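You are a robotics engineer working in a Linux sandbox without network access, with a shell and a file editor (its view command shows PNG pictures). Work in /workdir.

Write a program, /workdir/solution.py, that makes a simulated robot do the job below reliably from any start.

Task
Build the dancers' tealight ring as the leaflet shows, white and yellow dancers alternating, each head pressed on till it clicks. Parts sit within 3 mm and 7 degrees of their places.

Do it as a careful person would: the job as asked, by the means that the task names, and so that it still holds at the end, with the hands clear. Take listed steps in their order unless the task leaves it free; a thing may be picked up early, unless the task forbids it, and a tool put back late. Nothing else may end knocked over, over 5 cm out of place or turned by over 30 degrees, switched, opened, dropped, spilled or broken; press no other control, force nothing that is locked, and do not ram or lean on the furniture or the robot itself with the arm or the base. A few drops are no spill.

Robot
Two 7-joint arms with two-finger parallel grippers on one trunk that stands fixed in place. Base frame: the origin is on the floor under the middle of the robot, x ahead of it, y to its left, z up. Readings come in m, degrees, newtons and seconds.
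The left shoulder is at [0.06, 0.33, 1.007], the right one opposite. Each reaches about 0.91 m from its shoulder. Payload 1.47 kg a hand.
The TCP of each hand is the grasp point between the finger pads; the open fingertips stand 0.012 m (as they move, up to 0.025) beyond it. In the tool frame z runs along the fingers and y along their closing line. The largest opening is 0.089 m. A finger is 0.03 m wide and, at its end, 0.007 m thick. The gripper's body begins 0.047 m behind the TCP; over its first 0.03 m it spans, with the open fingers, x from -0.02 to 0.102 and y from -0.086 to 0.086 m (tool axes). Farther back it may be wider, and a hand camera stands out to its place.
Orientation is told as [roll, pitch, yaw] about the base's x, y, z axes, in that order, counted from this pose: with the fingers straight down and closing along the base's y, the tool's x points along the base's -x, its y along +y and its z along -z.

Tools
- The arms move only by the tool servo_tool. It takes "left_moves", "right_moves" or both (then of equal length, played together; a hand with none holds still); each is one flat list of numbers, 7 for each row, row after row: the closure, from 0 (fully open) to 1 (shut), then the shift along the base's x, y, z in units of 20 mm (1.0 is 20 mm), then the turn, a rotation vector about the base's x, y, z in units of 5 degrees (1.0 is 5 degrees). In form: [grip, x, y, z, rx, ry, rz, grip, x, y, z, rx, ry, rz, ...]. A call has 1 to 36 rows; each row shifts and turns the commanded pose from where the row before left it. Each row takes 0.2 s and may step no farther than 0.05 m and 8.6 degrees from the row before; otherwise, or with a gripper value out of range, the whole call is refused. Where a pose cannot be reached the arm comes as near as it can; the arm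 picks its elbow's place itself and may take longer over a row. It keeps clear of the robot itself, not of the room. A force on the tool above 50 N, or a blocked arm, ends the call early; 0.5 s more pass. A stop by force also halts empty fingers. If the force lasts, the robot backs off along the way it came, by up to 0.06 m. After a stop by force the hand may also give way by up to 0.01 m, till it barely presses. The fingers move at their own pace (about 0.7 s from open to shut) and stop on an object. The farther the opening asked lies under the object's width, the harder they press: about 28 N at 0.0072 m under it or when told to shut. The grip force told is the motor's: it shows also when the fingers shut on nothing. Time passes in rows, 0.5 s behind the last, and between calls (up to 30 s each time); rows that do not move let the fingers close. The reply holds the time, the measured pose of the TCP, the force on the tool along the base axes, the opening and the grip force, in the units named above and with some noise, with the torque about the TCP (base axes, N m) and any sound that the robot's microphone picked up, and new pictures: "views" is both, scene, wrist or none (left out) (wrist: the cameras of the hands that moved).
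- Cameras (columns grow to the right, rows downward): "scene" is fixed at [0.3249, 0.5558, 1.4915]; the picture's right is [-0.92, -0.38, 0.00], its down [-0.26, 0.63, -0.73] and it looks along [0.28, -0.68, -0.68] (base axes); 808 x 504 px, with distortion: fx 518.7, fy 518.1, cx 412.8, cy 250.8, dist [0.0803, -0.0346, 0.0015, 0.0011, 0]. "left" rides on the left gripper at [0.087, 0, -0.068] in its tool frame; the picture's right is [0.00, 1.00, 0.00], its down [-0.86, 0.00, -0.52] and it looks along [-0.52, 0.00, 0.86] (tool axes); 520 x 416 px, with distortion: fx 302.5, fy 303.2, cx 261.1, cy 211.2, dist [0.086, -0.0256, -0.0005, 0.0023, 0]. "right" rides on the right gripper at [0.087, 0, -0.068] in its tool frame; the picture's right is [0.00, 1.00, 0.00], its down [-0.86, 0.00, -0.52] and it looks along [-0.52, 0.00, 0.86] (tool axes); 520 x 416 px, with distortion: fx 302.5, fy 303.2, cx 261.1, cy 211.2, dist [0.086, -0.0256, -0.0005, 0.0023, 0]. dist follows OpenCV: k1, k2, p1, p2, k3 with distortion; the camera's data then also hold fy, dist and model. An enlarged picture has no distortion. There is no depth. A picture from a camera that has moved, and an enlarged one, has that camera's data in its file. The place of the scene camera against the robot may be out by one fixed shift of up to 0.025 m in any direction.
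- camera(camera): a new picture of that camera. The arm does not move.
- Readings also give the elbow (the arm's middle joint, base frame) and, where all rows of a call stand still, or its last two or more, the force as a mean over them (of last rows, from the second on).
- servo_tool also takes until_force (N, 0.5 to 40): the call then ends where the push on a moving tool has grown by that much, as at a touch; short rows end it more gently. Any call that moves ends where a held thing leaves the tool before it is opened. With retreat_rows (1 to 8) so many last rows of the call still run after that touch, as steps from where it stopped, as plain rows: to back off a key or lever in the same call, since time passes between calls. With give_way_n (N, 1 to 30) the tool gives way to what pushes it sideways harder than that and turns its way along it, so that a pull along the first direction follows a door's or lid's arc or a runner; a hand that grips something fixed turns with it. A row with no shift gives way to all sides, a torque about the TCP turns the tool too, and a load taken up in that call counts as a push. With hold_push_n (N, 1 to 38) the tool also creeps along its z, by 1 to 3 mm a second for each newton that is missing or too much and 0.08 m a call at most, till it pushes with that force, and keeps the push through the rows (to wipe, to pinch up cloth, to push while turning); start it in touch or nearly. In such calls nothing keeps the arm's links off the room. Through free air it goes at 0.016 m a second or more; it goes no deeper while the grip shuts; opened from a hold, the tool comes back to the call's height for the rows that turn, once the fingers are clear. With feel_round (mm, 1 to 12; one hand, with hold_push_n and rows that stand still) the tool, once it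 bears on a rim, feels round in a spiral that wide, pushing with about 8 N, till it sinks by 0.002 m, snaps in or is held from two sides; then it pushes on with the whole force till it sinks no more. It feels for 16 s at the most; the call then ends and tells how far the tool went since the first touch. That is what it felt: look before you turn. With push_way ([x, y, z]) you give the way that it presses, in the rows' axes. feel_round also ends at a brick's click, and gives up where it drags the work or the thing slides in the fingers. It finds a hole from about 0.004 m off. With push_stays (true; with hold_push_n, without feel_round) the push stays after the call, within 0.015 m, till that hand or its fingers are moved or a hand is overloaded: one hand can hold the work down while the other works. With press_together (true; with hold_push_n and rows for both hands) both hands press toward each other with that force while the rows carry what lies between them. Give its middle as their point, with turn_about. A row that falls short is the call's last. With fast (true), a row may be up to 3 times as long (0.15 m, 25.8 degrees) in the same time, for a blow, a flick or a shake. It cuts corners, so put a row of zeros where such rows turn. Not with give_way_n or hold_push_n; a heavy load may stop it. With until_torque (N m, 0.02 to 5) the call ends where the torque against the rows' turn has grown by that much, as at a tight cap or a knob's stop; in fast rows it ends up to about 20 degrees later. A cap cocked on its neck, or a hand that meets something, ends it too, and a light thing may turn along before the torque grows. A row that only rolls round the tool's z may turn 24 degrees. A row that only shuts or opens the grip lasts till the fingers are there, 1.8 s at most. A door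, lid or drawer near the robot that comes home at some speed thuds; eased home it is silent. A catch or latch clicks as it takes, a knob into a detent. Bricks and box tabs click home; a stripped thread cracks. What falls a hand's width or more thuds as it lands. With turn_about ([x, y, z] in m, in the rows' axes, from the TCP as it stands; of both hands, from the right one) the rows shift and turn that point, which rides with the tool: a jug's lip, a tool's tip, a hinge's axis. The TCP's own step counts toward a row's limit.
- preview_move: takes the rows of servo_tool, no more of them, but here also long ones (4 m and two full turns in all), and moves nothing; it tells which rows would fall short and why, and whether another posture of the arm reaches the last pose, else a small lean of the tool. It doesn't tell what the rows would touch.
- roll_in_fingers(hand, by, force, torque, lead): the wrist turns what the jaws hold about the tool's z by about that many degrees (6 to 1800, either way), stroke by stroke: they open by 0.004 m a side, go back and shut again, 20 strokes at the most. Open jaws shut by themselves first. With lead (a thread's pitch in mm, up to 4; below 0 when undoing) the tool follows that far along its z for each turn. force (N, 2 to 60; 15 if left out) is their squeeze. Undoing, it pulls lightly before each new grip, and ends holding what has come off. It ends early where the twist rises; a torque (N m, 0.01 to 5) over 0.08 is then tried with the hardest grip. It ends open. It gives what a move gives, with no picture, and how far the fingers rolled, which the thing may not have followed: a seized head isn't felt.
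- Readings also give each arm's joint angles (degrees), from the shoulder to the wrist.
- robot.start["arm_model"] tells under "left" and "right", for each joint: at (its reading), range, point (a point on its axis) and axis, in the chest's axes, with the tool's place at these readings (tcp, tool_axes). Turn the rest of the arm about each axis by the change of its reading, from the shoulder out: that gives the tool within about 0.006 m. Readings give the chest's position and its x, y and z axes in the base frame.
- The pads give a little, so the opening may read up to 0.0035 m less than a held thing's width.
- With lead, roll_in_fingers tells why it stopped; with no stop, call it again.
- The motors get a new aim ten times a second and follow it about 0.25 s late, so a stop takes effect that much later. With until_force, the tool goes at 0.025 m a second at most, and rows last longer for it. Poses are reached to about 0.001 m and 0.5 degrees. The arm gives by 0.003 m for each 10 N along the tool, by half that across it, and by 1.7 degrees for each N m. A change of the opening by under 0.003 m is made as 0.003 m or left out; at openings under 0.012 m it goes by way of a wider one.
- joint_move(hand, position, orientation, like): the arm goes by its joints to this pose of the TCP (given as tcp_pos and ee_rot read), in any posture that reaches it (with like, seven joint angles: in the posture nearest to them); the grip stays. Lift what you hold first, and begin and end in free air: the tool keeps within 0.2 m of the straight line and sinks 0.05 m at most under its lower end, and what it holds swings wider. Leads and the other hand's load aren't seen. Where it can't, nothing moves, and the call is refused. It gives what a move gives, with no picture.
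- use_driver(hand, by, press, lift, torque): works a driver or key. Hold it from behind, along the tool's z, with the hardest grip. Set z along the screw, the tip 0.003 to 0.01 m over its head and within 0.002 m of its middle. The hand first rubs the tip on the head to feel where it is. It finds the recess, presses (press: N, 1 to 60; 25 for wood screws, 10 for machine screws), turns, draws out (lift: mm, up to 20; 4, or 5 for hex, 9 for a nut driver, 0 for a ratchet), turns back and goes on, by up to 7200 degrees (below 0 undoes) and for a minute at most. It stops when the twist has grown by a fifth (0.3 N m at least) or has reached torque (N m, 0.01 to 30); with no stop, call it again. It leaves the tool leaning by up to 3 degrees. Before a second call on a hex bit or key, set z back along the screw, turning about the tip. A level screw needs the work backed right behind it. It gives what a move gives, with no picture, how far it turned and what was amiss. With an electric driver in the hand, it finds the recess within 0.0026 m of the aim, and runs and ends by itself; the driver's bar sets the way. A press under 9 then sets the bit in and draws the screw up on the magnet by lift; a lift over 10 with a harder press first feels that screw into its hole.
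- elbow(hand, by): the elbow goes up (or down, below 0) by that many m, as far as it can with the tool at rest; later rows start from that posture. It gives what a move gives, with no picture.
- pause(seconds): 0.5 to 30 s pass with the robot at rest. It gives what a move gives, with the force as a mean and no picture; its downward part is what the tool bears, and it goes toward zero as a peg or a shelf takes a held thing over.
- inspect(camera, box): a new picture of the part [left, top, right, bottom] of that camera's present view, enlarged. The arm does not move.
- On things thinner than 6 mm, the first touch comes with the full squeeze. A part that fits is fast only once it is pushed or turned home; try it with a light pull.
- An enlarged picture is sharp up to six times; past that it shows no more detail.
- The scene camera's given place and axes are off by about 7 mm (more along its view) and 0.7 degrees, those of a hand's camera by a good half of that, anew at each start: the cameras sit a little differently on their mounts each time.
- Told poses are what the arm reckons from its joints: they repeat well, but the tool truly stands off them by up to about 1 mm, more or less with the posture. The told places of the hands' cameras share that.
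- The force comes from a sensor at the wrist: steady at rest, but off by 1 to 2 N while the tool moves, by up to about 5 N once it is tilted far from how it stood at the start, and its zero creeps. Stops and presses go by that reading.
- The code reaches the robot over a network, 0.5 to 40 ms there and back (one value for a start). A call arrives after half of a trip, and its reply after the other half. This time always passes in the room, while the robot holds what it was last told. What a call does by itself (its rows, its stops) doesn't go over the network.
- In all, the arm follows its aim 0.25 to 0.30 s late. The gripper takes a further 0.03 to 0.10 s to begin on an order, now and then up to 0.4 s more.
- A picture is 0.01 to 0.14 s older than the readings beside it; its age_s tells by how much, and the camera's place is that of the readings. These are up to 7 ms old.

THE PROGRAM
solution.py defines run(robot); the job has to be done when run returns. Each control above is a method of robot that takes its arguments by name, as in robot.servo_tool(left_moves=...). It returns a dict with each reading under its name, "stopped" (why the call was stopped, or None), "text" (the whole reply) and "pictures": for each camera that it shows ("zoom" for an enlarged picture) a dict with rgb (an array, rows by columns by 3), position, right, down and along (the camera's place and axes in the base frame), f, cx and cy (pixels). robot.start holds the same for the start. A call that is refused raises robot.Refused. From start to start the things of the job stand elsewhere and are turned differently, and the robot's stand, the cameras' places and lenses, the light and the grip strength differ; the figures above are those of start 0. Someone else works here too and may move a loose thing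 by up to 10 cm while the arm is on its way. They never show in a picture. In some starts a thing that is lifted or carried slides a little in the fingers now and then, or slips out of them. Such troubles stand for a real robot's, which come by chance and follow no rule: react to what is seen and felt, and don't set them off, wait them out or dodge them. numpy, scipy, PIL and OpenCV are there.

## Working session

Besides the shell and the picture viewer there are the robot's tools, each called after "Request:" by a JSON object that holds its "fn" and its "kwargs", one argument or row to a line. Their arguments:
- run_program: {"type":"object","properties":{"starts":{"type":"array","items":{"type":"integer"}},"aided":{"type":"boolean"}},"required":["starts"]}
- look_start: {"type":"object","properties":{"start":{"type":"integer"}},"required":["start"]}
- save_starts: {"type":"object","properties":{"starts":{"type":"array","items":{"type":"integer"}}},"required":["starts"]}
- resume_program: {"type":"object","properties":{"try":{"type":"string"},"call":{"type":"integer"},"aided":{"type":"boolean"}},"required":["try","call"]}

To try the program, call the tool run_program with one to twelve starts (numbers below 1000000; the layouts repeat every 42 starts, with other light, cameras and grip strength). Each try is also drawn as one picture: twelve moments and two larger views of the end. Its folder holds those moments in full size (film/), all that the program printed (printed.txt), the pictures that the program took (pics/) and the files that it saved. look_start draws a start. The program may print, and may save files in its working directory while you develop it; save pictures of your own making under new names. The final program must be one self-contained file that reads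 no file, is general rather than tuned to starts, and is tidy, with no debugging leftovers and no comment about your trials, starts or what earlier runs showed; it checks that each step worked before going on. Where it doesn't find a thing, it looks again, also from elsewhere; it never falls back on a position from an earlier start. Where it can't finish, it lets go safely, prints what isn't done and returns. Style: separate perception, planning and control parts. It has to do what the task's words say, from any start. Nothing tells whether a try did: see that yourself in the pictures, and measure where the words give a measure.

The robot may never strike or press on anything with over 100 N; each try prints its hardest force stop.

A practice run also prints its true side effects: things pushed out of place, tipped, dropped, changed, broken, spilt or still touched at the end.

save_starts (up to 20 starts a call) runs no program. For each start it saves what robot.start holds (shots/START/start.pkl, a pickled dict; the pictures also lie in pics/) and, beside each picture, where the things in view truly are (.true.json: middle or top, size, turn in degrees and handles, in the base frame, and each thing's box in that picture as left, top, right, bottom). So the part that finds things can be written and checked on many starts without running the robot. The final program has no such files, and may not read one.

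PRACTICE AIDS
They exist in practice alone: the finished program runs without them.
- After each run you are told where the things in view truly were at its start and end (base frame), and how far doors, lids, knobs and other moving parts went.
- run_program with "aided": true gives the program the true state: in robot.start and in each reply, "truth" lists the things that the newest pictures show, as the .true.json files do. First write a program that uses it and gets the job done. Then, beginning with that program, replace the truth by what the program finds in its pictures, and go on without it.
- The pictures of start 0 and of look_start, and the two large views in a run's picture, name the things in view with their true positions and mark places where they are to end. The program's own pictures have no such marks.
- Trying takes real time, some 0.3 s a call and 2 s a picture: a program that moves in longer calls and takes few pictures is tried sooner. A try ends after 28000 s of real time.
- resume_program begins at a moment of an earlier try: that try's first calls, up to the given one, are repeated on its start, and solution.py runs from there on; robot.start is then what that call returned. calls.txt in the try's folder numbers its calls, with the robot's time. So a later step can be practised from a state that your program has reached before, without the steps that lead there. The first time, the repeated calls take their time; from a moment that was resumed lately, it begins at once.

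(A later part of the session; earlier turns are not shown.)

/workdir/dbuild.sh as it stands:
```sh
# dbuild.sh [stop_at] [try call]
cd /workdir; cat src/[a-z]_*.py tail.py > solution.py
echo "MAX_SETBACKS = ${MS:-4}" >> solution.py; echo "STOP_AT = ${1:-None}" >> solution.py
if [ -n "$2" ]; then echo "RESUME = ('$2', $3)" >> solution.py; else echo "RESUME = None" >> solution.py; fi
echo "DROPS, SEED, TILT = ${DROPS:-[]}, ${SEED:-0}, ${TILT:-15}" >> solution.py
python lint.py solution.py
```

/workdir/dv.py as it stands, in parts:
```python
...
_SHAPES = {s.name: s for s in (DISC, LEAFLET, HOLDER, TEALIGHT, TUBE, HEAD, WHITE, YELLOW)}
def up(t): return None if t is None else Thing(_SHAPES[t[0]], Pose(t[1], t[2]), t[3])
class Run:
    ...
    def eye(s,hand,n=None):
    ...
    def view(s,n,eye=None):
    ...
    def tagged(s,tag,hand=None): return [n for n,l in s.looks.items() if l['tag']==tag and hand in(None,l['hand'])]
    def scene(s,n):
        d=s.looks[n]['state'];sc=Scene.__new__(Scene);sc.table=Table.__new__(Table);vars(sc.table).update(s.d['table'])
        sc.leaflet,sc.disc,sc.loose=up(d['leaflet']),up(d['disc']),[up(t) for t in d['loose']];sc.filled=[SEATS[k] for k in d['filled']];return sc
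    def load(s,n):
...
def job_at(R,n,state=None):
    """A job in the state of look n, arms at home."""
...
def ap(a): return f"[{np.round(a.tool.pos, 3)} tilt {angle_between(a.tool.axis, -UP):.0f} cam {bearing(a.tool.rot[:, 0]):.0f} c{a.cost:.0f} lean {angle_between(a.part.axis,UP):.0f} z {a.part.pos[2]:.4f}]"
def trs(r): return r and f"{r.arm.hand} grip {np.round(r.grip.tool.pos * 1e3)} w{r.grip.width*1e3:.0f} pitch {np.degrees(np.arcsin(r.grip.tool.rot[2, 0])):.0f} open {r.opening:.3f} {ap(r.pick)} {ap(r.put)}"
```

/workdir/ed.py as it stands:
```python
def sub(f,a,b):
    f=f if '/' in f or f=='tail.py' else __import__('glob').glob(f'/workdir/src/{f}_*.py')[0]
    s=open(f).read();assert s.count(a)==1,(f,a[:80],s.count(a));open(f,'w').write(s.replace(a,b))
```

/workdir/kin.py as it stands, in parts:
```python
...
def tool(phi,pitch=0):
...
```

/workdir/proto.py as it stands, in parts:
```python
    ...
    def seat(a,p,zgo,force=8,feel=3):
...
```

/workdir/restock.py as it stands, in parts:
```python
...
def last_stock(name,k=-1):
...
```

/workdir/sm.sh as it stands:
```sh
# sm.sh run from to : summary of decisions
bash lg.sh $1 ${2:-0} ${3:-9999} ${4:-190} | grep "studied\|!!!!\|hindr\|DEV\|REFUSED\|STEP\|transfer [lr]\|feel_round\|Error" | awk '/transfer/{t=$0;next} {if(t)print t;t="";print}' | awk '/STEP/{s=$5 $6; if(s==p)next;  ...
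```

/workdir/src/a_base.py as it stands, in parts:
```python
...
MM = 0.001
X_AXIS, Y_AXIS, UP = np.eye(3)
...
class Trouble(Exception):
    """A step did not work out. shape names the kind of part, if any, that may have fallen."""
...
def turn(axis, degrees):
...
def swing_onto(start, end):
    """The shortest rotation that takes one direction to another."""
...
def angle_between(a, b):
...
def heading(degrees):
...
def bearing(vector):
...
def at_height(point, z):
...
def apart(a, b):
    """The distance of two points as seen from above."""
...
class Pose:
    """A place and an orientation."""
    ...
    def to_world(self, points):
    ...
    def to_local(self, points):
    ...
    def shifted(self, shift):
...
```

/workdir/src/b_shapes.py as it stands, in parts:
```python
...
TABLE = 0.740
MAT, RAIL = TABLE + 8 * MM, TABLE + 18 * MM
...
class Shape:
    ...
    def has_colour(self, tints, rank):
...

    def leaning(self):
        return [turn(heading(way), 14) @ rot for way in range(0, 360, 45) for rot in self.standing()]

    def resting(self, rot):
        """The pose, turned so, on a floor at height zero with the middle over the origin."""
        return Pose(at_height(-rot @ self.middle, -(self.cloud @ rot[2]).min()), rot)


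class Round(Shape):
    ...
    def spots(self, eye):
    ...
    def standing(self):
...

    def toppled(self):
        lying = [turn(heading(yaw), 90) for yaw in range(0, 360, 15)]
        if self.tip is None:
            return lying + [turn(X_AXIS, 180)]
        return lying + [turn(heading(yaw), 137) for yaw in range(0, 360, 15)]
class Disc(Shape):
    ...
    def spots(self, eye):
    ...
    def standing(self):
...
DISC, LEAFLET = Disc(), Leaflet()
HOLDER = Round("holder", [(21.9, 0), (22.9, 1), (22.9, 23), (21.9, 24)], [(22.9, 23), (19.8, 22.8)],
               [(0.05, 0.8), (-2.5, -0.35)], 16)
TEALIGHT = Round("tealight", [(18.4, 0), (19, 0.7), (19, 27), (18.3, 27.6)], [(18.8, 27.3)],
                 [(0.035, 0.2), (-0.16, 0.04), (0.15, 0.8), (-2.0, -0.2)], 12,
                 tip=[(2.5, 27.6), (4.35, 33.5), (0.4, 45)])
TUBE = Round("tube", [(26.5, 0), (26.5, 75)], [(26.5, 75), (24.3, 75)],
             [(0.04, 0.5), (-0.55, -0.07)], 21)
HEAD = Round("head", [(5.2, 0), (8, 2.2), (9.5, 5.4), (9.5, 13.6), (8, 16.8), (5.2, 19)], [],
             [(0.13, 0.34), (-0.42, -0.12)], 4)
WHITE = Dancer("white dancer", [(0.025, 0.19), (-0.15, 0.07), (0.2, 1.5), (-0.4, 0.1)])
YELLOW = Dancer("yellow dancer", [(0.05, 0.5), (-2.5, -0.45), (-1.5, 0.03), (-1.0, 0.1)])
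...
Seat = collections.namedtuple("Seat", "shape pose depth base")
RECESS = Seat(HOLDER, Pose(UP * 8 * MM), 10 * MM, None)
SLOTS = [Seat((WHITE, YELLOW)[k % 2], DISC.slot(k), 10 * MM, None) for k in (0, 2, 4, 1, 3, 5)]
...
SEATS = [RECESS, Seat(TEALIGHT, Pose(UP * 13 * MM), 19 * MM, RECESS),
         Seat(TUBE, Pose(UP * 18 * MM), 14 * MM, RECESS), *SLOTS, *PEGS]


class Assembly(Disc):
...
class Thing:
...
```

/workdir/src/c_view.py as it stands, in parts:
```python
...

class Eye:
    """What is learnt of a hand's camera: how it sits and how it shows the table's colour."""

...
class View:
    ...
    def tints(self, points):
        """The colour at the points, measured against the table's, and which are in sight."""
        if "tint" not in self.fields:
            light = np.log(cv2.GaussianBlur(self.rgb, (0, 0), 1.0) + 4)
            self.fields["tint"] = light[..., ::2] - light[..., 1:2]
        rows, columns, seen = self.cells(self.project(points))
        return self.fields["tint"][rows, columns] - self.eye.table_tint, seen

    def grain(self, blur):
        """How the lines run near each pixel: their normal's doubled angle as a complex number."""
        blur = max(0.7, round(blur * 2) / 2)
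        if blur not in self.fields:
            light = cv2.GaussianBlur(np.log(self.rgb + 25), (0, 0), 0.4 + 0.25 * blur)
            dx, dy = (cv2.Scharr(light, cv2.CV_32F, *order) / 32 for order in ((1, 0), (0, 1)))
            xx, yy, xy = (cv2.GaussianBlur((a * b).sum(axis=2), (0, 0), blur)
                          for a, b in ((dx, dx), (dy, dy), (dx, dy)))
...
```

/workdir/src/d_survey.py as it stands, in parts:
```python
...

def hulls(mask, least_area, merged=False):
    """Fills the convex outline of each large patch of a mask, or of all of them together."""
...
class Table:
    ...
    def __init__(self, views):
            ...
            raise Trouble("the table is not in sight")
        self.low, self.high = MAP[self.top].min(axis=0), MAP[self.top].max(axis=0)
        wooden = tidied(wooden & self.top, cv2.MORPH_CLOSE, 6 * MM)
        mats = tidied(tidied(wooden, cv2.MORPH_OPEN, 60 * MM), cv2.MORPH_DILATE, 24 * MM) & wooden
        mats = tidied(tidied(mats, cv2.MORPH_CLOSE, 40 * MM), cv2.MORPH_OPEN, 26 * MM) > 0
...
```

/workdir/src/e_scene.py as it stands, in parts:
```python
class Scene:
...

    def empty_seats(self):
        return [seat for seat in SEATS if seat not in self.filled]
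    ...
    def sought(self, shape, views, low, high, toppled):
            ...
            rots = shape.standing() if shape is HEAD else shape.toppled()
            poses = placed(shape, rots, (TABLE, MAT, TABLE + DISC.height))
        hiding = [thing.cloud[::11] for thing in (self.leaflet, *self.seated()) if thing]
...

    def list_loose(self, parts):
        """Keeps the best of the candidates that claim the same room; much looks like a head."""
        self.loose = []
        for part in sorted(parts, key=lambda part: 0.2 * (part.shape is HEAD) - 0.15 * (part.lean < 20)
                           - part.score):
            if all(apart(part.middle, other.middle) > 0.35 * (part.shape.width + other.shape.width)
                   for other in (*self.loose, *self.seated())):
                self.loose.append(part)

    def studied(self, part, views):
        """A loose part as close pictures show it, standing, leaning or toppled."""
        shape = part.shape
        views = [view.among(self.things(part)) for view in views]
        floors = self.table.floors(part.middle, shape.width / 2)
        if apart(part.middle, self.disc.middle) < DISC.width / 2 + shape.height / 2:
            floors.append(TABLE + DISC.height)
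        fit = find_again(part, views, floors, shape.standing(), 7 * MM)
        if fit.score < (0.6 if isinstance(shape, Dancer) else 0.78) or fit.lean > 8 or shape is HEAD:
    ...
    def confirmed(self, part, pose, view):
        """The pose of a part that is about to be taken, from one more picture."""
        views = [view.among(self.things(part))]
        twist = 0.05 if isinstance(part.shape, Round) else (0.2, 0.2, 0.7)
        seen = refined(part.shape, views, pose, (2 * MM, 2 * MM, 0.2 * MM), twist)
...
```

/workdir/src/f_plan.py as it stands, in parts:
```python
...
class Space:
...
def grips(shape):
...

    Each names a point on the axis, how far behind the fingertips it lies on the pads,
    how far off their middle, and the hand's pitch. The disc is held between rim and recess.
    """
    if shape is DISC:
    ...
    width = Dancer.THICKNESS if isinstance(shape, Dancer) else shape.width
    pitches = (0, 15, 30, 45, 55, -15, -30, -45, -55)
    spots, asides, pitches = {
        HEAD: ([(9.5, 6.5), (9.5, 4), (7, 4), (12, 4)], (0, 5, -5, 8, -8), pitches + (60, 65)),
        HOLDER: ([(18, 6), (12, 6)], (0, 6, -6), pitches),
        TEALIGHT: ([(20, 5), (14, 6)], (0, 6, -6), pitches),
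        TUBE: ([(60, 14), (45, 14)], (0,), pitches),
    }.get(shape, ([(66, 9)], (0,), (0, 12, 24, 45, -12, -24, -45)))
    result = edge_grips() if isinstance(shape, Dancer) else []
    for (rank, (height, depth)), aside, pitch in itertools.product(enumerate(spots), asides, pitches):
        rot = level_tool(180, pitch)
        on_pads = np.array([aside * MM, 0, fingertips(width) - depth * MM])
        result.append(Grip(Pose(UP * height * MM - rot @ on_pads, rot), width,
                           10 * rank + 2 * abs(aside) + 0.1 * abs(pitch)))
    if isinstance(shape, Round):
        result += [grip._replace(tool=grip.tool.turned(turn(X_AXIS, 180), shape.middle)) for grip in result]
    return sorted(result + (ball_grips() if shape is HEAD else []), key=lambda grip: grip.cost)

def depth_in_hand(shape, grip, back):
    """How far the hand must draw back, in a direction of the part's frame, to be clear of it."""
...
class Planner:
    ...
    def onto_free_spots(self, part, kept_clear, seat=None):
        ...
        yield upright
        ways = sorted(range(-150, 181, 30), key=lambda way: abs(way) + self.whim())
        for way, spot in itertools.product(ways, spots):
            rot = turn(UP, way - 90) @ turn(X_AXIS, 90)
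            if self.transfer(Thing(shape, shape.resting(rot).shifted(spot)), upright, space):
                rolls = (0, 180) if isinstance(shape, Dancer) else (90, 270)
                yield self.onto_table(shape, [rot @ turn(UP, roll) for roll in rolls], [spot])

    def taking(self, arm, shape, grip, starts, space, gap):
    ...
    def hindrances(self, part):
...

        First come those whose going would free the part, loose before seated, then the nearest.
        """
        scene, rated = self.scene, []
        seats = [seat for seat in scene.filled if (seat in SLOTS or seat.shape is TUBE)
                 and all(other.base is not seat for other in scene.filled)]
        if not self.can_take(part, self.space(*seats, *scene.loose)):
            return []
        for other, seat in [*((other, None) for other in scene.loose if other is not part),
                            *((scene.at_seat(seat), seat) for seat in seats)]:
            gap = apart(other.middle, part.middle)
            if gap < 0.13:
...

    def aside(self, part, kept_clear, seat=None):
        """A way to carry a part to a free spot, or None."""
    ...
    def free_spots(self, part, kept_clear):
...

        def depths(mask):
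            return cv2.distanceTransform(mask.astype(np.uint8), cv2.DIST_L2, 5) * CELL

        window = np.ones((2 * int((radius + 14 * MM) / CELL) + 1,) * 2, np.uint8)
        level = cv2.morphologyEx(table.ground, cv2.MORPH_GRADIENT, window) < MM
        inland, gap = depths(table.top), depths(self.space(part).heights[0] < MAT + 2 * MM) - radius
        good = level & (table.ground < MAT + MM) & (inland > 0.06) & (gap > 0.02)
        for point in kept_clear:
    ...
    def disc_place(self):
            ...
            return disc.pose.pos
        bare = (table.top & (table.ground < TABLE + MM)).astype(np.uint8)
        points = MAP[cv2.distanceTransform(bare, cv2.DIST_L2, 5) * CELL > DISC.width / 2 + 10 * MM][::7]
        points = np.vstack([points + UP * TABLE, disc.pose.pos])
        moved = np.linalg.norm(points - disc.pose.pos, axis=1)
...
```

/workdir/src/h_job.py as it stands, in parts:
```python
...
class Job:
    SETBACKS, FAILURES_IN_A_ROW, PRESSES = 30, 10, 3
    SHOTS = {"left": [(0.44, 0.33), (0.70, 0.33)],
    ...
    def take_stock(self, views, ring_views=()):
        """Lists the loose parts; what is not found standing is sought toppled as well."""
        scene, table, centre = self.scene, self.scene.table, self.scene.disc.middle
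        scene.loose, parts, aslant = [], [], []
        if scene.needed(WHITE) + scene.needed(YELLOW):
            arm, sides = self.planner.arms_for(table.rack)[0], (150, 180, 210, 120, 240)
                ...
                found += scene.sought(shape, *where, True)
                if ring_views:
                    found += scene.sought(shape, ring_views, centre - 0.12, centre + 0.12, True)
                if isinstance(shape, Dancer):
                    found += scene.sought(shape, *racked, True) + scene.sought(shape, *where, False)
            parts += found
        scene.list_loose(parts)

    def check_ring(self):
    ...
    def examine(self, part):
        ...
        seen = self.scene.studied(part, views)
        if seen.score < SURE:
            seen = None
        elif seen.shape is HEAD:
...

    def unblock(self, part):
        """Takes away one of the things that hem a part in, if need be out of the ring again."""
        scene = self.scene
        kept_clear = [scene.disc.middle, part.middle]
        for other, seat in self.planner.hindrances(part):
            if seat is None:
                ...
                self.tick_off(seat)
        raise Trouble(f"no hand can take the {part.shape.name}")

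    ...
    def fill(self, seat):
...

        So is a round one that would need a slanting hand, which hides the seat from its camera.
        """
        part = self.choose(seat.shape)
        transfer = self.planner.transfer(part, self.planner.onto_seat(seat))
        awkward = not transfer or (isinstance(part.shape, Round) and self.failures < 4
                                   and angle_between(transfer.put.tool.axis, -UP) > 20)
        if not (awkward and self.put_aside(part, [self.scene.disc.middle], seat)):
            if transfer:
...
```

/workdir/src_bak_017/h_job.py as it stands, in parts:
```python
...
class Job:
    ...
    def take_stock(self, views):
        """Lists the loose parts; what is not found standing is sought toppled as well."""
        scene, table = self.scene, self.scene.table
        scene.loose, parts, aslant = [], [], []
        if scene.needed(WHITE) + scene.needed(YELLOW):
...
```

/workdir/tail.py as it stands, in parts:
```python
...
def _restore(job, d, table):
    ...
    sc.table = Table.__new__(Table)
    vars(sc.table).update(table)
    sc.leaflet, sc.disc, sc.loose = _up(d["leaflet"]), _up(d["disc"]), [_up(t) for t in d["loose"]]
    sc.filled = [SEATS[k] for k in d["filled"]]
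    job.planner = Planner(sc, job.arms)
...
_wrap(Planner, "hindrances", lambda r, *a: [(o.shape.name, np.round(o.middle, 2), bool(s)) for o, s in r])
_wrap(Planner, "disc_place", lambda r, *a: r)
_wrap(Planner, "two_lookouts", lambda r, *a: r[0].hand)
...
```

View /workdir/pics/a.png

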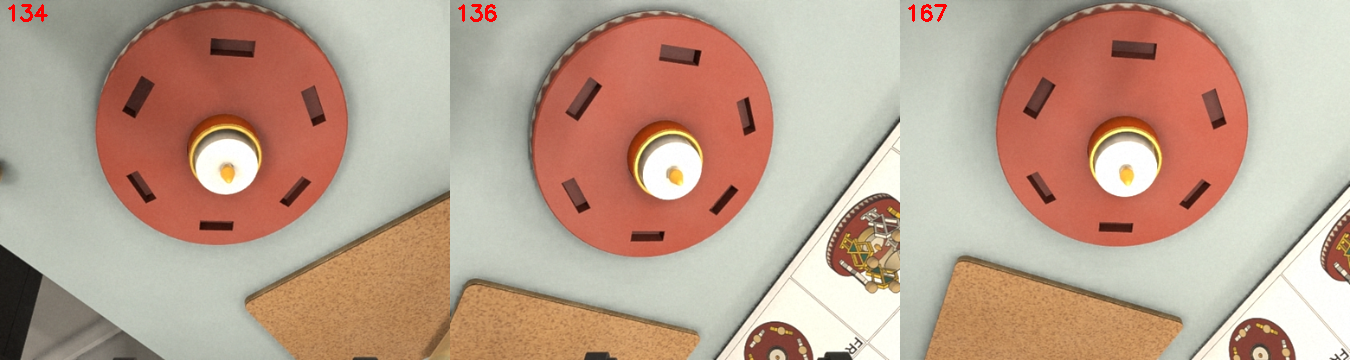

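```bash
cd /workdir && cat > t_col.py <<'EOF'
from dv import *
out=collections.defaultdict(list)
for d in sorted(glob.glob('runs/01[78]_*')+glob.glob('runs/023_*')):
    R=Run(os.path.basename(d));ns=sorted(R.looks)
    for n in R.tagged('examine')+R.tagged('check_ring'):
        nxt=[k for k in ns if k>n and R.looks[k]['tag']!='examine'][:1]
        if not nxt: nxt=[n]
        sc=R.scene(nxt[0]);v=R.view(n)
        if R.looks[n]['tag']=='examine':
            if not sc.loose or R.looks[nxt[0]]['tag']!='pick': continue
            parts=[sc.loose[-1]]
            if np.linalg.norm(v.project(parts[0].middle)-np.array(v.rgb.shape[1::-1])/2)>60: continue
        else: parts=[p for p in R.scene(n).seated() if p.shape in(WHITE,YELLOW,HEAD)]
        for p in parts:
            for k,sp in enumerate(p.shape.spots(p.pose.to_local(v.pose.pos))):
                w=p.pose.to_world(sp);t,seen=v.tints(w)
                if seen.sum()<3: continue
                rgb=np.median(v.rgb[v.cells(v.project(w))[:2]],0)
                out[p.shape.name,k,R.looks[n]['tag']].append((*np.median(t[seen],0),p.shape.has_colour(t[seen],k).mean(),rgb.min(),rgb.max()))
for (name,k,tag),a in sorted(out.items()):
    a=np.array(a);s=dv._SHAPES[name] if 0 else None
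    print(f'{name:14s}{k} {tag[:5]} n={len(a):4d} red',np.round(np.percentile(a[:,0],[1,5,50,95,99]),3),'blue',np.round(np.percentile(a[:,1],[1,5,50,95,99]),3),'bad %.3f'%(a[:,2]<.5).mean(),'clip %.2f'%(a[:,4]>250).mean(), 'bad&clip %.3f'%((a[:,2]<.5)&(a[:,4]>245)).mean())
EOF
python t_col.py
```

```text
head          0 check n= 332 red [0.181 0.192 0.217 0.234 0.24 ] blue [-0.344 -0.332 -0.296 -0.248 -0.238] bad 0.000 clip 0.01 bad&clip 0.000
head          0 exami n= 189 red [0.191 0.194 0.214 0.242 0.254] blue [-0.339 -0.332 -0.302 -0.263 -0.253] bad 0.000 clip 0.00 bad&clip 0.000
holder        0 exami n= 113 red [0.093 0.188 0.364 0.507 0.535] blue [-1.455 -1.377 -1.043 -0.375 -0.279] bad 0.053 clip 0.02 bad&clip 0.000
tealight      0 exami n=  94 red [0.047 0.058 0.086 0.097 0.101] blue [-0.065 -0.061 -0.042 -0.008  0.027] bad 0.000 clip 0.20 bad&clip 0.000
tealight      1 exami n=  88 red [0.346 0.349 0.365 0.393 0.398] blue [-1.157 -1.122 -1.039 -0.913 -0.889] bad 0.000 clip 0.00 bad&clip 0.000
tube          0 exami n=  80 red [0.14  0.143 0.156 0.323 0.341] blue [-0.421 -0.384 -0.275 -0.234 -0.227] bad 0.000 clip 0.00 bad&clip 0.000
white dancer  0 check n= 704 red [0.056 0.067 0.083 0.162 0.184] blue [-0.212 -0.142 -0.027 -0.002  0.008] bad 0.011 clip 0.06 bad&clip 0.001
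white dancer  0 exami n= 214 red [0.043 0.06  0.077 0.101 0.123] blue [-0.067 -0.06  -0.021  0.     0.015] bad 0.000 clip 0.04 bad&clip 0.000
white dancer  1 check n= 503 red [0.342 0.468 0.698 0.845 0.864] blue [-0.343 -0.316 -0.234 -0.144 -0.107] bad 0.000 clip 0.00 bad&clip 0.000
white dancer  1 exami n= 213 red [0.61  0.661 0.748 0.792 0.819] blue [-0.385 -0.362 -0.291 -0.155 -0.098] bad 0.000 clip 0.00 bad&clip 0.000
yellow dancer 0 check n= 362 red [0.106 0.167 0.234 0.302 0.331] blue [-1.301 -1.269 -1.091 -0.489 -0.384] bad 0.008 clip 0.09 bad&clip 0.000
yellow dancer 0 exami n= 170 red [0.179 0.216 0.238 0.273 0.281] blue [-1.297 -1.271 -1.184 -1.052 -0.933] bad 0.000 clip 0.02 bad&clip 0.000
yellow dancer 1 check n= 168 red [-0.649 -0.613 -0.289 -0.16   0.07 ] blue [-0.522 -0.293 -0.207 -0.158 -0.149] bad 0.012 clip 0.00 bad&clip 0.000
yellow dancer 1 exami n= 167 red [-0.72  -0.693 -0.563 -0.49  -0.471] blue [-0.267 -0.248 -0.198 -0.126 -0.108] bad 0.000 clip 0.00 bad&clip 0.000
```

```bash
cd /workdir && cat > x.py <<'EOF'
from ed import sub
# --- burnt-out colours
sub('c','''        """The colour at the points, measured against the table's, and which are in sight."""
        if "tint" not in self.fields:
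            light = np.log(cv2.GaussianBlur(self.rgb, (0, 0), 1.0) + 4)
            self.fields["tint"] = light[..., ::2] - light[..., 1:2]
        rows, columns, seen = self.cells(self.project(points))
        return self.fields["tint"][rows, columns] - self.eye.table_tint, seen
''','''        """The colour at the points, measured against the table's, and which are in sight.

        Where the picture is burnt out, the colour is at least as warm as white.
        """
        key = tuple(self.eye.table_tint)
        if key not in self.fields:
            smooth = cv2.GaussianBlur(self.rgb, (0, 0), 1.0)
            light = np.log(smooth + 4)
            tints = light[..., ::2] - light[..., 1:2] - self.eye.table_tint
            warmed = np.clip(tints, (WHITE_TINT[0], -np.inf), (np.inf, WHITE_TINT[1]))
            self.fields[key] = np.where(smooth[..., :2] > 248, warmed, tints)
        rows, columns, seen = self.cells(self.project(points))
        return self.fields[key][rows, columns], seen
''')
sub('c','''class Eye:
''','''WHITE_TINT = (0.085, -0.04)


class Eye:
''')
# --- shapes: ways of lying
sub('b','''    def leaning(self):
        return [turn(heading(way), 14) @ rot for way in range(0, 360, 45) for rot in self.standing()]
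''','''    def leaning(self):
        return [turn(heading(way), 14) @ rot for way in range(0, 360, 45) for rot in self.standing()]

    def lying(self):
        """The attitudes in which the thing can be laid down, its top toward x."""
        return [turn(Y_AXIS, 90)]
''')
sub('b','''    def toppled(self):
        on_edge = turn(Y_AXIS, bearing(np.subtract(self.ELBOWS, self.FOOT)))
        tips = [turn(X_AXIS, lean) for lean in (108, 90, 72, 50)] + [on_edge]
        return [turn(UP, yaw) @ tip for yaw in range(0, 360, 10) for tip in tips]''','''    def lying(self):
        """Flat, and on the edge from foot to elbow."""
        return [turn(Y_AXIS, 90) @ turn(UP, 90), turn(Y_AXIS, bearing(np.subtract(self.ELBOWS, self.FOOT)))]

    def toppled(self):
        tips = [turn(Y_AXIS, lean) @ turn(UP, 90) for lean in (108, 72, 50)] + self.lying()
        return [turn(UP, yaw) @ tip for yaw in range(0, 360, 10) for tip in tips]''')
# --- scene
sub('e','''    def empty_seats(self):''','''    def among_others(self, views, *but):
        """The views for fitting something that the other things may hide; the tube hides nothing."""
        return [view.among([thing for thing in self.things(*but) if thing.shape is not TUBE])
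                for view in views]

    def is_listed(self, part, *but):
        """Whether a find is only another sight of a known thing."""
        return any(other.shape is part.shape and np.linalg.norm(other.middle - part.middle) < 12 * MM
                   for other in self.things(*but))

    def empty_seats(self):''')
sub('e','''    def list_loose(self, parts):
        """Keeps the best of the candidates that claim the same room; much looks like a head."""
        self.loose = []
        for part in sorted(parts, key=lambda part: 0.2 * (part.shape is HEAD) - 0.15 * (part.lean < 20)
                           - part.score):
            if all(apart(part.middle, other.middle) > 0.35 * (part.shape.width + other.shape.width)
                   for other in (*self.loose, *self.seated())):
                self.loose.append(part)
''','''    def sought_at_ring(self, shape, views):
        """Candidates for a part that has fallen beside the ring, onto it or into the tube."""
        rots = shape.standing() if shape is HEAD else shape.toppled()
        poses = placed(shape, rots, (TABLE, DISC_TOP))
        poses += placed(shape, shape.standing() + shape.leaning() * (shape is not HEAD), [TEALIGHT_TOP])
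        centre, views = self.disc.middle, self.among_others(views, self.disc, self.leaflet)
        return find_parts(shape, views, centre - 0.12, centre + 0.12, poses, 1) if self.needed(shape) else []

    def list_loose(self, parts):
        """Keeps the best of the candidates that claim the same room, and gives back the others.

        Much looks like a head, so heads come last.
        """
        self.loose, others = [], []
        for part in sorted(parts, key=lambda part: 0.2 * (part.shape is HEAD) - 0.15 * (part.lean < 20)
                           - part.score):
            free = all(apart(part.middle, other.middle) > 0.35 * (part.shape.width + other.shape.width)
                       for other in (*self.loose, *self.seated()))
            (self.loose if free else others).append(part)
        return [part for part in others if not self.is_listed(part)]
''')
sub('e','''            poses = placed(shape, rots, (TABLE, MAT, TABLE + DISC.height))''','''            poses = placed(shape, rots, (TABLE, MAT, DISC_TOP))''')
sub('e','''        shape = part.shape
        views = [view.among(self.things(part)) for view in views]
        floors = self.table.floors(part.middle, shape.width / 2)
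        if apart(part.middle, self.disc.middle) < DISC.width / 2 + shape.height / 2:
            floors.append(TABLE + DISC.height)
''','''        shape, views = part.shape, self.among_others(views, part)
        floors = self.table.floors(part.middle, shape.width / 2)
        floors += [top for top, under in ((DISC_TOP, DISC), (TEALIGHT_TOP, TEALIGHT))
                   if apart(part.middle, self.disc.middle) < (under.width + shape.height) / 2]
''')
sub('e','''        views = [view.among(self.things(part))]
        twist''','''        views = self.among_others([view], part)
        twist''')
sub('b','''         Seat(TUBE, Pose(UP * 18 * MM), 14 * MM, RECESS), *SLOTS, *PEGS]
''','''         Seat(TUBE, Pose(UP * 18 * MM), 14 * MM, RECESS), *SLOTS, *PEGS]
DISC_TOP, TEALIGHT_TOP = TABLE + DISC.height, TABLE + 13 * MM + TEALIGHT.height
''')
# --- job
sub('h','''                if ring_views:
                    found += scene.sought(shape, ring_views, centre - 0.12, centre + 0.12, True)
''','''                found += scene.sought_at_ring(shape, ring_views) if ring_views else []
''')
sub('h','''        scene, table, centre = self.scene, self.scene.table, self.scene.disc.middle
''','''        scene, table = self.scene, self.scene.table
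''')
sub('h','''        scene.list_loose(parts)
''','''        for part in [part for part in scene.list_loose(parts) if part.shape is self.lost][:3]:
            self.examine(part)
''')
sub('h','''        if seen.score < SURE:
''','''        if seen.score < SURE or self.scene.is_listed(seen, part):
''')
sub('h','''        """Lists the loose parts; what is not found standing is sought toppled as well."""''','''        """Lists the loose parts; what is not found standing is sought toppled as well.

        A fallen part may lean on another thing, so finds next to one get a closer look.
        """''')
# --- grips
sub('f','''    Each names a point on the axis, how far behind the fingertips it lies on the pads,
    how far off their middle, and the hand's pitch. The disc is held between rim and recess.
''','''    Each names a point on the axis, how far behind the fingertips it lies on the pads and its
    cost, then how far off their middle, and the hand's pitch. The disc is held between rim and recess.
''')
sub('f','''    pitches = (0, 15, 30, 45, 55, -15, -30, -45, -55)
    spots, asides, pitches = {
        HEAD: ([(9.5, 6.5), (9.5, 4), (7, 4), (12, 4)], (0, 5, -5, 8, -8), pitches + (60, 65)),
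        HOLDER: ([(18, 6), (12, 6)], (0, 6, -6), pitches),
        TEALIGHT: ([(20, 5), (14, 6)], (0, 6, -6), pitches),
        TUBE: ([(60, 14), (45, 14)], (0,), pitches),
    }.get(shape, ([(66, 9)], (0,), (0, 12, 24, 45, -12, -24, -45)))
    result = edge_grips() if isinstance(shape, Dancer) else []
    for (rank, (height, depth)), aside, pitch in itertools.product(enumerate(spots), asides, pitches):
        rot = level_tool(180, pitch)
        on_pads = np.array([aside * MM, 0, fingertips(width) - depth * MM])
        result.append(Grip(Pose(UP * height * MM - rot @ on_pads, rot), width,
                           10 * rank + 2 * abs(aside) + 0.1 * abs(pitch)))
''','''    spots, asides, pitches = {
        HEAD: ([(9.5, 6.5, 0), (9.5, 4, 10), (7, 4, 20), (12, 4, 30)], (0, 5, 8), (0, 15, 30, 45, 55, 60, 65)),
        HOLDER: ([(18, 6, 0), (12, 6, 10)], (0, 6), (0, 15, 30, 45, 55, 65, 90)),
        TEALIGHT: ([(20, 5, 0), (14, 6, 10)], (0, 6), (0, 15, 30, 45, 55, 65, 90)),
        TUBE: ([(60, 14, 0), (45, 14, 10), (55, 6, 40)], (0,), (0, 15, 30, 45, 55, 65, 90)),
    }.get(shape, ([(66, 9, 0), (71, 5, 40)], (0,), (0, 12, 24, 45, 60, 80, 100, 120)))
    asides, pitches = ({sign * size for size in sizes for sign in (1, -1)} for sizes in (asides, pitches))
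    result = edge_grips() if isinstance(shape, Dancer) else []
    for (height, depth, cost), aside, pitch in itertools.product(spots, asides, pitches):
        rot = level_tool(180, pitch)
        on_pads = np.array([aside * MM, 0, fingertips(width) - depth * MM])
        result.append(Grip(Pose(UP * height * MM - rot @ on_pads, rot), width,
                           cost + 2 * abs(aside) + 0.1 * abs(pitch)))
''')
sub('f','''def depth_in_hand(''','''def touches():
    """Ways to bear on a point with the shut fingertips."""
    result = []
    for pitch in (0, 15, -15, 30, -30, 45):
        rot = level_tool(180, pitch)
        points = hand_points(0.0)[0] @ rot.T
        lowest = points[points[:, 2] < points[:, 2].min() + 0.1 * MM].mean(axis=0)
        result.append(Grip(Pose(-lowest, rot), 0.0, 0))
    return result


def depth_in_hand(''')
sub('f','''        ways = sorted(range(-150, 181, 30), key=lambda way: abs(way) + self.whim())
        for way, spot in itertools.product(ways, spots):
            rot = turn(UP, way - 90) @ turn(X_AXIS, 90)
            if self.transfer(Thing(shape, shape.resting(rot).shifted(spot)), upright, space):
                rolls = (0, 180) if isinstance(shape, Dancer) else (90, 270)
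                yield self.onto_table(shape, [rot @ turn(UP, roll) for roll in rolls], [spot])
''','''        ways = sorted(range(-150, 181, 30), key=lambda way: abs(way) + self.whim())
        for way, spot, lying in itertools.product(ways, spots, shape.lying()):
            rot = turn(UP, way + 180) @ lying
            if self.transfer(Thing(shape, shape.resting(rot).shifted(spot)), upright, space):
                yield self.onto_table(shape, [rot, rot @ turn(UP, 180)], [spot])
''')
sub('f','''        First come those whose going would free the part, loose before seated, then the nearest.
        """
        scene, rated = self.scene, []
        seats = [seat for seat in scene.filled if (seat in SLOTS or seat.shape is TUBE)
                 and all(other.base is not seat for other in scene.filled)]
        if not self.can_take(part, self.space(*seats, *scene.loose)):
            return []
''','''        First come those whose going would free the part, loose before seated, then the nearest.
        Nothing is to be taken out of the ring in vain.
        """
        scene, rated = self.scene, []
        seats = [seat for seat in scene.filled if (seat in SLOTS or seat.shape is TUBE)
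                 and all(other.base is not seat for other in scene.filled)]
        cleared = self.space(part, *seats, *scene.loose)
        if not (self.can_take(part, cleared) or self.dragging(part, cleared)):
            seats = []
''')
sub('f','''    def aside(self, part, kept_clear, seat=None):''','''    def slides(self, part, space):
        """Where a fallen dancer would lie flat after a straight slide; near and open places first."""
        shape, normal, cloud, rated = part.shape, part.pose.rot[:, 1], part.cloud[::4], []
        flat = shape.resting(swing_onto(normal, np.copysign(UP, normal[2])) @ part.pose.rot)

        def snags(shift):
            return np.mean(space.heights[0][map_cells(cloud + shift)] > cloud[:, 2] + 3 * MM)

        for way in range(0, 360, 10):
            for shift in heading(way) * np.arange(0.01, 0.2, 0.01)[:, None]:
                pose = flat.shifted(at_height(part.middle + shift, 0))
                cells = map_cells(pose.to_world(shape.cloud[::4]))
                if snags(shift) > snags(0) + 0.06 or not self.scene.table.inland[cells].min() > 0.02:
                    break
                under = space.heights[:, cells[0], cells[1]]
                floor = under[0].max()
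                if np.mean(under[0] > floor - MM) > 0.7 and floor < cloud[:, 2].min() + 3 * MM:
                    cost = np.linalg.norm(shift) + 0.015 * np.sum(under.max(axis=1) > floor + MM)
                    rated.append(Thing(shape, pose.shifted(UP * floor), -cost - MM * self.whim()))
        return distinct(rated, 30, 0.02)

    def dragging(self, part, space):
        """A way to draw a fallen dancer, under the shut fingertips, to where a hand can take it."""
        if not isinstance(part.shape, Dancer) or part.lean < 45:
            return None
        cloud, poses = part.cloud, []
        for rank, height in enumerate((38 * MM, 66 * MM, 10 * MM)):
            spot = part.pose.to_world(UP * height)
            top = cloud[np.linalg.norm((cloud - spot)[:, :2], axis=1) < 14 * MM, 2].max()
            poses += [(Pose(at_height(spot, top), turn(UP, yaw)), 20 * rank + self.whim())
                      for yaw in range(0, 360, 15)]
        for end in self.slides(part, space):
            shift = end.middle - part.middle
            way = np.linspace(0, shift, int(np.linalg.norm(shift) / 0.015) + 2)
            for grip in touches() if self.can_take(end, space) else ():
                clear = [(pose, cost) for pose, cost in poses
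                         if all(space.room(pose.shifted(step) @ grip.tool, 0.0) >= 0 for step in way)]
                for arm in self.arms_for(part.middle):
                    airway = self.airway(arm, 0.03)
                    start = best_approach(airway, space, clear, grip, 0)
                    if start and best_approach(airway, space, [(start.part.shifted(shift), 0)], grip, 0):
                        return arm, start, end
        return None

    def aside(self, part, kept_clear, seat=None):''')
sub('f','''        def depths(mask):
            return cv2.distanceTransform(mask.astype(np.uint8), cv2.DIST_L2, 5) * CELL

''','')
sub('f','''        inland, gap = depths(table.top), depths(self.space(part).heights[0] < MAT + 2 * MM) - radius
''','''        inland, gap = table.inland, depths(self.space(part).heights[0] < MAT + 2 * MM) - radius
''')
sub('f','''        bare = (table.top & (table.ground < TABLE + MM)).astype(np.uint8)
        points = MAP[cv2.distanceTransform(bare, cv2.DIST_L2, 5) * CELL > DISC.width / 2 + 10 * MM][::7]
''','''        points = MAP[depths(table.top & (table.ground < TABLE + MM)) > DISC.width / 2 + 10 * MM][::7]
''')
sub('d','''def hulls(mask''','''def depths(mask):
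    """How far inside a mask each cell of the map lies."""
    return cv2.distanceTransform(mask.astype(np.uint8), cv2.DIST_L2, 5) * CELL


def hulls(mask''')
sub('d','''        self.low, self.high = MAP[self.top].min(axis=0), MAP[self.top].max(axis=0)
''','''        self.low, self.high = MAP[self.top].min(axis=0), MAP[self.top].max(axis=0)
        self.inland = depths(self.top)
''')
sub('h','''    def unblock(self, part):
        """Takes away one of the things that hem a part in, if need be out of the ring again."""
        scene = self.scene
        kept_clear = [scene.disc.middle, part.middle]
''','''    def drag(self, part):
        """Draws a fallen dancer into the open; tells whether there was a way."""
        plan = self.planner.dragging(part, self.planner.space(part))
        if plan:
            arm, approach, end = plan
            shift = at_height(end.middle - part.middle, 0)
            self.travel(arm, approach.hover)
            arm.shut()
            arm.move(approach.tool.shifted(UP * 6 * MM), guarded=True)
            arm.press(4, 1.4)
            arm.press(4, 0.6 + np.linalg.norm(shift) / 0.03, shift=shift)
            arm.line(arm.pose.shifted(UP * 0.015), pace=5 * MM)
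            self.scene.replace(part, end)
        return bool(plan)

    def unblock(self, part):
        """Frees a part, or takes away a thing that hems it in, if need be out of the ring again."""
        scene = self.scene
        if self.failures < self.FAILURES_IN_A_ROW / 2 and self.drag(part):
            return
        kept_clear = [scene.disc.middle, part.middle]
''')
sub('h','''        raise Trouble(f"no hand can take the {part.shape.name}")''','''        if not self.drag(part):
            raise Trouble(f"no hand can take the {part.shape.name}")''')
sub('h','''    SETBACKS, FAILURES_IN_A_ROW, PRESSES = 30, 10, 3''','''    SETBACKS, FAILURES_IN_A_ROW, PRESSES = 36, 16, 3''')
sub('h','''        So is a round one that would need a slanting hand, which hides the seat from its camera.
''','''        So is one that would need a slanting hand, which hides the seat from its camera.
''')
sub('h','''        awkward = not transfer or (isinstance(part.shape, Round) and self.failures < 4
                                   and angle_between(transfer.put.tool.axis, -UP) > 20)
''','''        awkward = not transfer or (self.failures < 6 and angle_between(transfer.put.tool.axis, -UP) > 26)
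''')
sub('tail.py','''_wrap(Planner, "disc_place"''','''_wrap(Planner, "dragging", lambda r, s, p, *a: r and f"{r[0].hand} {_ap(r[1])} by {np.round(r[2].middle - p.middle, 3)}")
_wrap(Planner, "disc_place"''')
sub('tail.py','''    vars(sc.table).update(table)
''','''    vars(sc.table).update(table)
    sc.table.inland = depths(sc.table.top)
''')
EOF
python x.py && sed -i "s/vars(sc.table).update(s.d\['table'\])/vars(sc.table).update(s.d['table']);sc.table.inland=depths(sc.table.top)/" dv.py && sed -i 's/hindr\\|/hindr\\|dragging [lr]\\|/' sm.sh && bash build.sh /tmp/s.py && python lint.py /tmp/s.py
cat > t_un.py <<'EOF'
from restock import *
def after_examine(name,n):
    R=Run(name);k=min(m for m in R.looks if m>n);job=job_at(R,k);return R,job,job.scene.loose[-1]
cases=[after_examine('023_start%d'%s,n) for s,n in ((84,306),(88,238),(86,447),(86,499),(90,146))]
for s in ('023_start93','023_start94','023_start100'):
    R,job,V,ring,asl,g=last_stock(s);job.scene.loose=[up(t) for t in pickle.load(open(f'/tmp/loose_{s}.pkl','rb'))]
    cases+=[(R,job,p) for p in job.scene.loose if p.shape is job.lost and p.score>.5]
for R,job,p in cases:
    sc,P=job.scene,job.planner;seat=[s for s in sc.empty_seats() if s.shape is p.shape][0];t0=time.time()
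    print(R.dir[-8:],p.shape.name,np.round(p.middle,3),'lean %.0f roll %.0f'%(p.lean,np.degrees(np.arcsin(p.pose.rot[2,0]))))
    t=P.transfer(p,P.onto_seat(seat))
    if t: print('   direct',trs(t))
    a=P.aside(p,[sc.disc.middle],seat);print('   aside',trs(a),f'{time.time()-t0:.0f}s');t0=time.time()
    d=P.dragging(p,P.space(p));print('   drag',d and (d[0].hand,ap(d[1]),np.round(d[2].middle-p.middle,3)),f'{time.time()-t0:.0f}s')
EOF
python t_un.py
```

```text
_start84 white dancer [0.673 0.072 0.754] lean 85 roll -26
   aside None 0s
   drag ('left', '[[0.671 0.077 0.789] tilt 0 cam 45 c17 lean 0 z 0.7645]', array([ 0.026,  0.015, -0.01 ])) 0s
_start88 white dancer [0.681 0.08  0.753] lean 85 roll -25
   aside None 0s
   drag ('left', '[[0.679 0.085 0.788] tilt 0 cam 60 c2 lean 0 z 0.7633]', array([ 0.03 ,  0.   , -0.009])) 0s
_start86 yellow dancer [0.487 0.331 0.76 ] lean 89 roll 5
   aside None 0s
   drag ('left', '[[0.471 0.334 0.792] tilt 15 cam -0 c29 lean 0 z 0.7657]', array([-0.055,  0.15 , -0.016])) 1s
_start86 yellow dancer [0.487 0.33  0.758] lean 90 roll 14
   aside None 0s
   drag ('left', '[[0.493 0.329 0.79 ] tilt 0 cam -0 c0 lean 0 z 0.7654]', array([-0.047,  0.017, -0.006])) 0s
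_start90 tube [ 0.453 -0.158  0.766] lean 90 roll 88
   direct left grip [-8.  0. 69.] w53 pitch -30 open 0.073 [[ 0.422 -0.161  0.774] tilt 60 cam 5 c41 lean 90 z 0.7658] [[ 0.529 -0.042  0.827] tilt 30 cam 21 c21 lean 0 z 0.7580]
   aside left grip [-8.  0. 69.] w53 pitch -30 open 0.073 [[ 0.422 -0.161  0.774] tilt 60 cam 5 c41 lean 90 z 0.7658] [[0.492 0.416 0.809] tilt 30 cam -0 c27 lean 0 z 0.7400] 1s
   drag None 0s
_start93 yellow dancer [0.685 0.466 0.761] lean 78 roll -78
   aside left grip [16.  0. 69.] w8 pitch 80 open 0.028 [[0.705 0.472 0.781] tilt 2 cam 19 c2 lean 78 z 0.7513] [[0.575 0.55  0.783] tilt 2 cam 180 c14 lean 78 z 0.7535] 1s
   drag ('left', '[[0.68  0.464 0.812] tilt 0 cam 15 c0 lean 0 z 0.7873]', array([ 0.013,  0.015, -0.017])) 0s
_start94 yellow dancer [0.673 0.084 0.764] lean 78 roll -77
   aside None 0s
   drag ('left', '[[0.668 0.086 0.815] tilt 0 cam -15 c0 lean 0 z 0.7905]', array([ 0.02 ,  0.035, -0.02 ])) 0s
start100 white dancer [0.711 0.105 0.763] lean 78 roll -78
   aside left grip [16.  0. 69.] w8 pitch 80 open 0.028 [[0.73  0.095 0.783] tilt 2 cam -28 c10 lean 78 z 0.7544] [[0.597 0.522 0.783] tilt 2 cam 180 c16 lean 78 z 0.7535] 1s
   drag ('left', '[[0.706 0.107 0.814] tilt 0 cam -15 c0 lean 0 z 0.7898]', array([ 0.019,  0.007, -0.019])) 0s
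start100 white dancer [0.608 0.175 0.761] lean 78 roll -78
   direct left grip [-3.  0. 81.] w8 pitch -12 open 0.028 [[0.573 0.187 0.772] tilt 66 cam -18 c40 lean 78 z 0.7522] [[0.539 0.05  0.829] tilt 12 cam -117 c25 lean 0 z 0.7480]
   aside left grip [-3.  0. 81.] w8 pitch -12 open 0.028 [[0.573 0.187 0.772] tilt 66 cam -18 c40 lean 78 z 0.7522] [[0.623 0.524 0.821] tilt 12 cam 30 c8 lean 0 z 0.7400] 1s
   drag ('left', '[[0.613 0.173 0.812] tilt 0 cam -15 c0 lean 0 z 0.7877]', array([ 0.01 ,  0.   , -0.017])) 0s
```

```bash
cd /workdir && sed -n '/studied tube \[ 0.453 /,+6p' runs/023_start90/log.txt | cut -c1-200 | head -8; cat > t_90.py <<'EOF'
from restock import *
import sys
R=Run('023_start90');k=min(m for m in R.looks if m>146);job=job_at(R,k);p=job.scene.loose[-1];P=job.planner
print([(t.shape.name,np.round(t.middle,3)) for t in job.scene.loose if apart(t.middle,p.middle)<.1]);sp=P.space(p)
starts=[(pose,0) for pose in alike_poses(p.shape,p.pose)]
for g in grips(TUBE):
    for a in job.arms:
        t=P.taking(a,TUBE,g,starts,sp,3*MM)
        if t: print(a.hand,np.round(g.tool.pos*1e3),g.cost,ap(t))
EOF
python t_90.py | head -20
```

```text
[146  246.8] studied tube [ 0.453  -0.1582  0.7657] lean 90.1 yaw -87.1 sc 0.86 | err [ 1.  -0.2 -0.3] tilt 90 yaw -86.0 (1.4s)
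[146  246.8] transfer None (0.1s)
[146  246.8] hindrances [] (0.1s)
[146  246.8] !!!! TROUBLE no hand can take the tube @ fill/unblock
[146  246.8] ==== STEP filled 2 real 412
[147  250.1]     . joint r   -> [ 0.4803 -0.3256  1.1301] F [-0.2 -0.6 -0.7] w 0.0645  
[148  251.6]     . joint l   -> [0.4404 0.3299 1.1374] F [ 0.6 -0.2  0.2] w 0.0887  
[270  559.6] studied tube [ 0.453  -0.1581  0.765 ] lean 89.8 yaw 85.5 sc 0.87 | err [ 1.  -0.1 -1. ] tilt 90 yaw -86.0 (1.4s)
[('head', array([ 0.407, -0.239,  0.752])), ('tube', array([ 0.453, -0.158,  0.766]))]
left [-8.  0. 60.] 9.0 [[ 0.431 -0.16   0.774] tilt 0 cam 5 c5 lean 90 z 0.7658]
right [-8.  0. 60.] 9.0 [[ 0.431 -0.16   0.774] tilt 0 cam 5 c1 lean 90 z 0.7658]
left [ 8.  0. 60.] 9.0 [[ 0.431 -0.16   0.774] tilt 0 cam -175 c7 lean 90 z 0.7658]
right [ 8.  0. 60.] 9.0 [[ 0.431 -0.16   0.774] tilt 0 cam -175 c15 lean 90 z 0.7658]
left [-8.  0. 45.] 19.0 [[ 0.446 -0.159  0.774] tilt 0 cam 5 c5 lean 90 z 0.7658]
right [-8.  0. 45.] 19.0 [[ 0.446 -0.159  0.774] tilt 0 cam 5 c1 lean 90 z 0.7658]
left [ 8.  0. 45.] 19.0 [[ 0.446 -0.159  0.774] tilt 0 cam -175 c7 lean 90 z 0.7658]
right [ 8.  0. 45.] 19.0 [[ 0.446 -0.159  0.774] tilt 0 cam -175 c15 lean 90 z 0.7658]
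left [-8. -0. 30.] 19.0 [[ 0.461 -0.158  0.774] tilt 0 cam -175 c22 lean 90 z 0.7658]
right [-8. -0. 30.] 19.0 [[ 0.461 -0.158  0.774] tilt 0 cam -175 c31 lean 90 z 0.7658]
left [ 8. -0. 30.] 19.0 [[ 0.461 -0.158  0.774] tilt 0 cam 5 c20 lean 90 z 0.7658]
right [ 8. -0. 30.] 19.0 [[ 0.461 -0.158  0.774] tilt 0 cam 5 c16 lean 90 z 0.7658]
left [-8.  0. 69.] 43.0 [[ 0.422 -0.161  0.774] tilt 60 cam 5 c41 lean 90 z 0.7658]
left [11.  0. 66.] 44.5 [[ 0.424 -0.161  0.777] tilt 45 cam -175 c34 lean 90 z 0.7658]
left [-11.   0.  66.] 44.5 [[ 0.424 -0.161  0.777] tilt 45 cam 5 c32 lean 90 z 0.7658]
left [-13.   0.  64.] 45.5 [[ 0.426 -0.16   0.779] tilt 35 cam 5 c26 lean 90 z 0.7658]
right [-13.   0.  64.] 45.5 [[ 0.426 -0.157  0.778] tilt 38 cam 15 c33 lean 90 z 0.7658]
left [13.  0. 64.] 45.5 [[ 0.426 -0.16   0.779] tilt 35 cam -175 c28 lean 90 z 0.7658]
right [13.  0. 64.] 45.5 [[ 0.426 -0.157  0.778] tilt 38 cam -165 c53 lean 90 z 0.7658]
```

```bash
cd /workdir && for s in 88 84 86 94 93 89 85 91; do echo -n "$s: refused $(grep -c REFUSED runs/023_start$s/log.txt) : "; awk '/DEV DROP/{buf=""} /STEP/{buf=buf " " $1 $2} END{print buf}' runs/023_start$s/log.txt | cut -c1-110; done; MS=8 bash dbuild.sh 4 023_start88 234
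```

```text
88: refused 0 :  [209329.9] [234365.6] [238400.1] [263446.6] [267481.4] [292529.1] [296567.2] [321617.1] [325656.7] [350712.7]
84: refused 0 :  [277425.2] [302465.7] [306499.9] [331548.9] [335585.5] [360641.7] [364678.2] [389732.4] [393769.7] [418822.1]
86: refused 0 :  [393614.2] [418650.4] [443707.9] [469754.2] [495783.0] [499788.1] [524832.8] [528852.2] [553895.6] [557916.3]
94: refused 0 :  [460718.0] [485754.9] [510811.7] [535842.9] [535842.9] [560882.3] [560882.3] [585956.6] [585956.6] [6101008.0
93: refused 0 :  [400640.6] [425680.1] [450731.8] [475763.5] [475763.5] [500801.6] [500801.6] [525857.8] [525857.8] [550913.8]
89: refused 0 :  [210315.4] [235350.3] [260411.7] [260411.7] [285453.0] [285453.0] [310520.0] [310520.0] [335587.2] [335587.2]
85: refused 0 :  [287438.3] [312474.4] [312474.4] [337543.0] [337543.0] [362610.5] [362610.5] [387675.6] [387675.6] [412744.3]
91: refused 0 :  [605909.9] [624933.0] [651977.2] [660989.8] [6871020.0] [6951030.8] [7141061.4] [7331091.0] [7501122.5] [7691
```

```bash
cd /workdir && MS=8 bash dbuild.sh 6 023_start88 209
```

```text
(no output)
```

Request:
{"fn": "resume_program", "kwargs": {
  "try": "023_start88",
  "call": 209,
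  "aided": true
}}

```text
start 88: the program ran to its end; ended at 769 s after 229 calls; force stops 0; side effects: none; picture: runs/024_start88/film.png
truly, at the start (base frame, m): slotted disc middle [0.594, 0.033, 0.749], turned -84.0 degrees; dancer middle [0.516, 0.342, 0.791], turned -99.0 degrees; dancer middle [0.586, 0.331, 0.791], turned -99.0 degrees; dancer middle [0.655, 0.32, 0.791], turned -99.0 degrees; dancer middle [0.64, 0.231, 0.791], turned -99.0 degrees; dancer middle [0.571, 0.242, 0.791], turned -99.0 degrees; dancer middle [0.502, 0.253, 0.791], turned -99.0 degrees; brass holder middle [0.792, -0.245, 0.752], turned 90.0 degrees; battery tealight middle [0.457, -0.402, 0.763], turned 89.0 degrees; clear tube shade middle [0.761, -0.342, 0.777], turned -52.0 degrees; bead head middle [0.458, -0.062, 0.749], turned -83.0 degrees; bead head middle [0.659, -0.423, 0.749], turned 33.0 degrees; bead head middle [0.461, -0.244, 0.749], turned -155.0 degrees; bead head middle [0.44, 0.054, 0.749], turned -165.0 degrees; bead head middle [0.572, -0.241, 0.757], turned -89.0 degrees; bead head middle [0.68, -0.368, 0.749], turned -63.0 degrees
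truly, at the end (base frame, m): slotted disc middle [0.594, 0.033, 0.749], turned -84.0 degrees; dancer middle [0.655, 0.039, 0.791], turned 96.0 degrees; dancer middle [0.586, 0.331, 0.791], turned -99.0 degrees; dancer middle [0.569, -0.022, 0.791], turned 156.0 degrees; dancer middle [0.64, 0.231, 0.791], turned -99.0 degrees; dancer middle [0.559, 0.082, 0.791], turned 36.0 degrees; dancer middle [0.502, 0.253, 0.791], turned -99.0 degrees; brass holder middle [0.594, 0.033, 0.76], turned 95.0 degrees; battery tealight middle [0.594, 0.034, 0.775], turned 146.0 degrees; clear tube shade middle [0.594, 0.033, 0.795], turned -21.0 degrees; bead head middle [0.458, -0.062, 0.749], turned -83.0 degrees; bead head middle [0.659, -0.423, 0.749], turned 33.0 degrees; bead head middle [0.461, -0.244, 0.749], turned -155.0 degrees; bead head middle [0.44, 0.054, 0.749], turned -165.0 degrees; bead head middle [0.572, -0.241, 0.757], turned -89.0 degrees; bead head middle [0.68, -0.368, 0.749], turned -63.0 degrees
Not done: 3 x yellow dancer still to be fitted.
Not done: 6 x head still to be fitted.
filled 6 calls 438 clock 769.2 real 753
```

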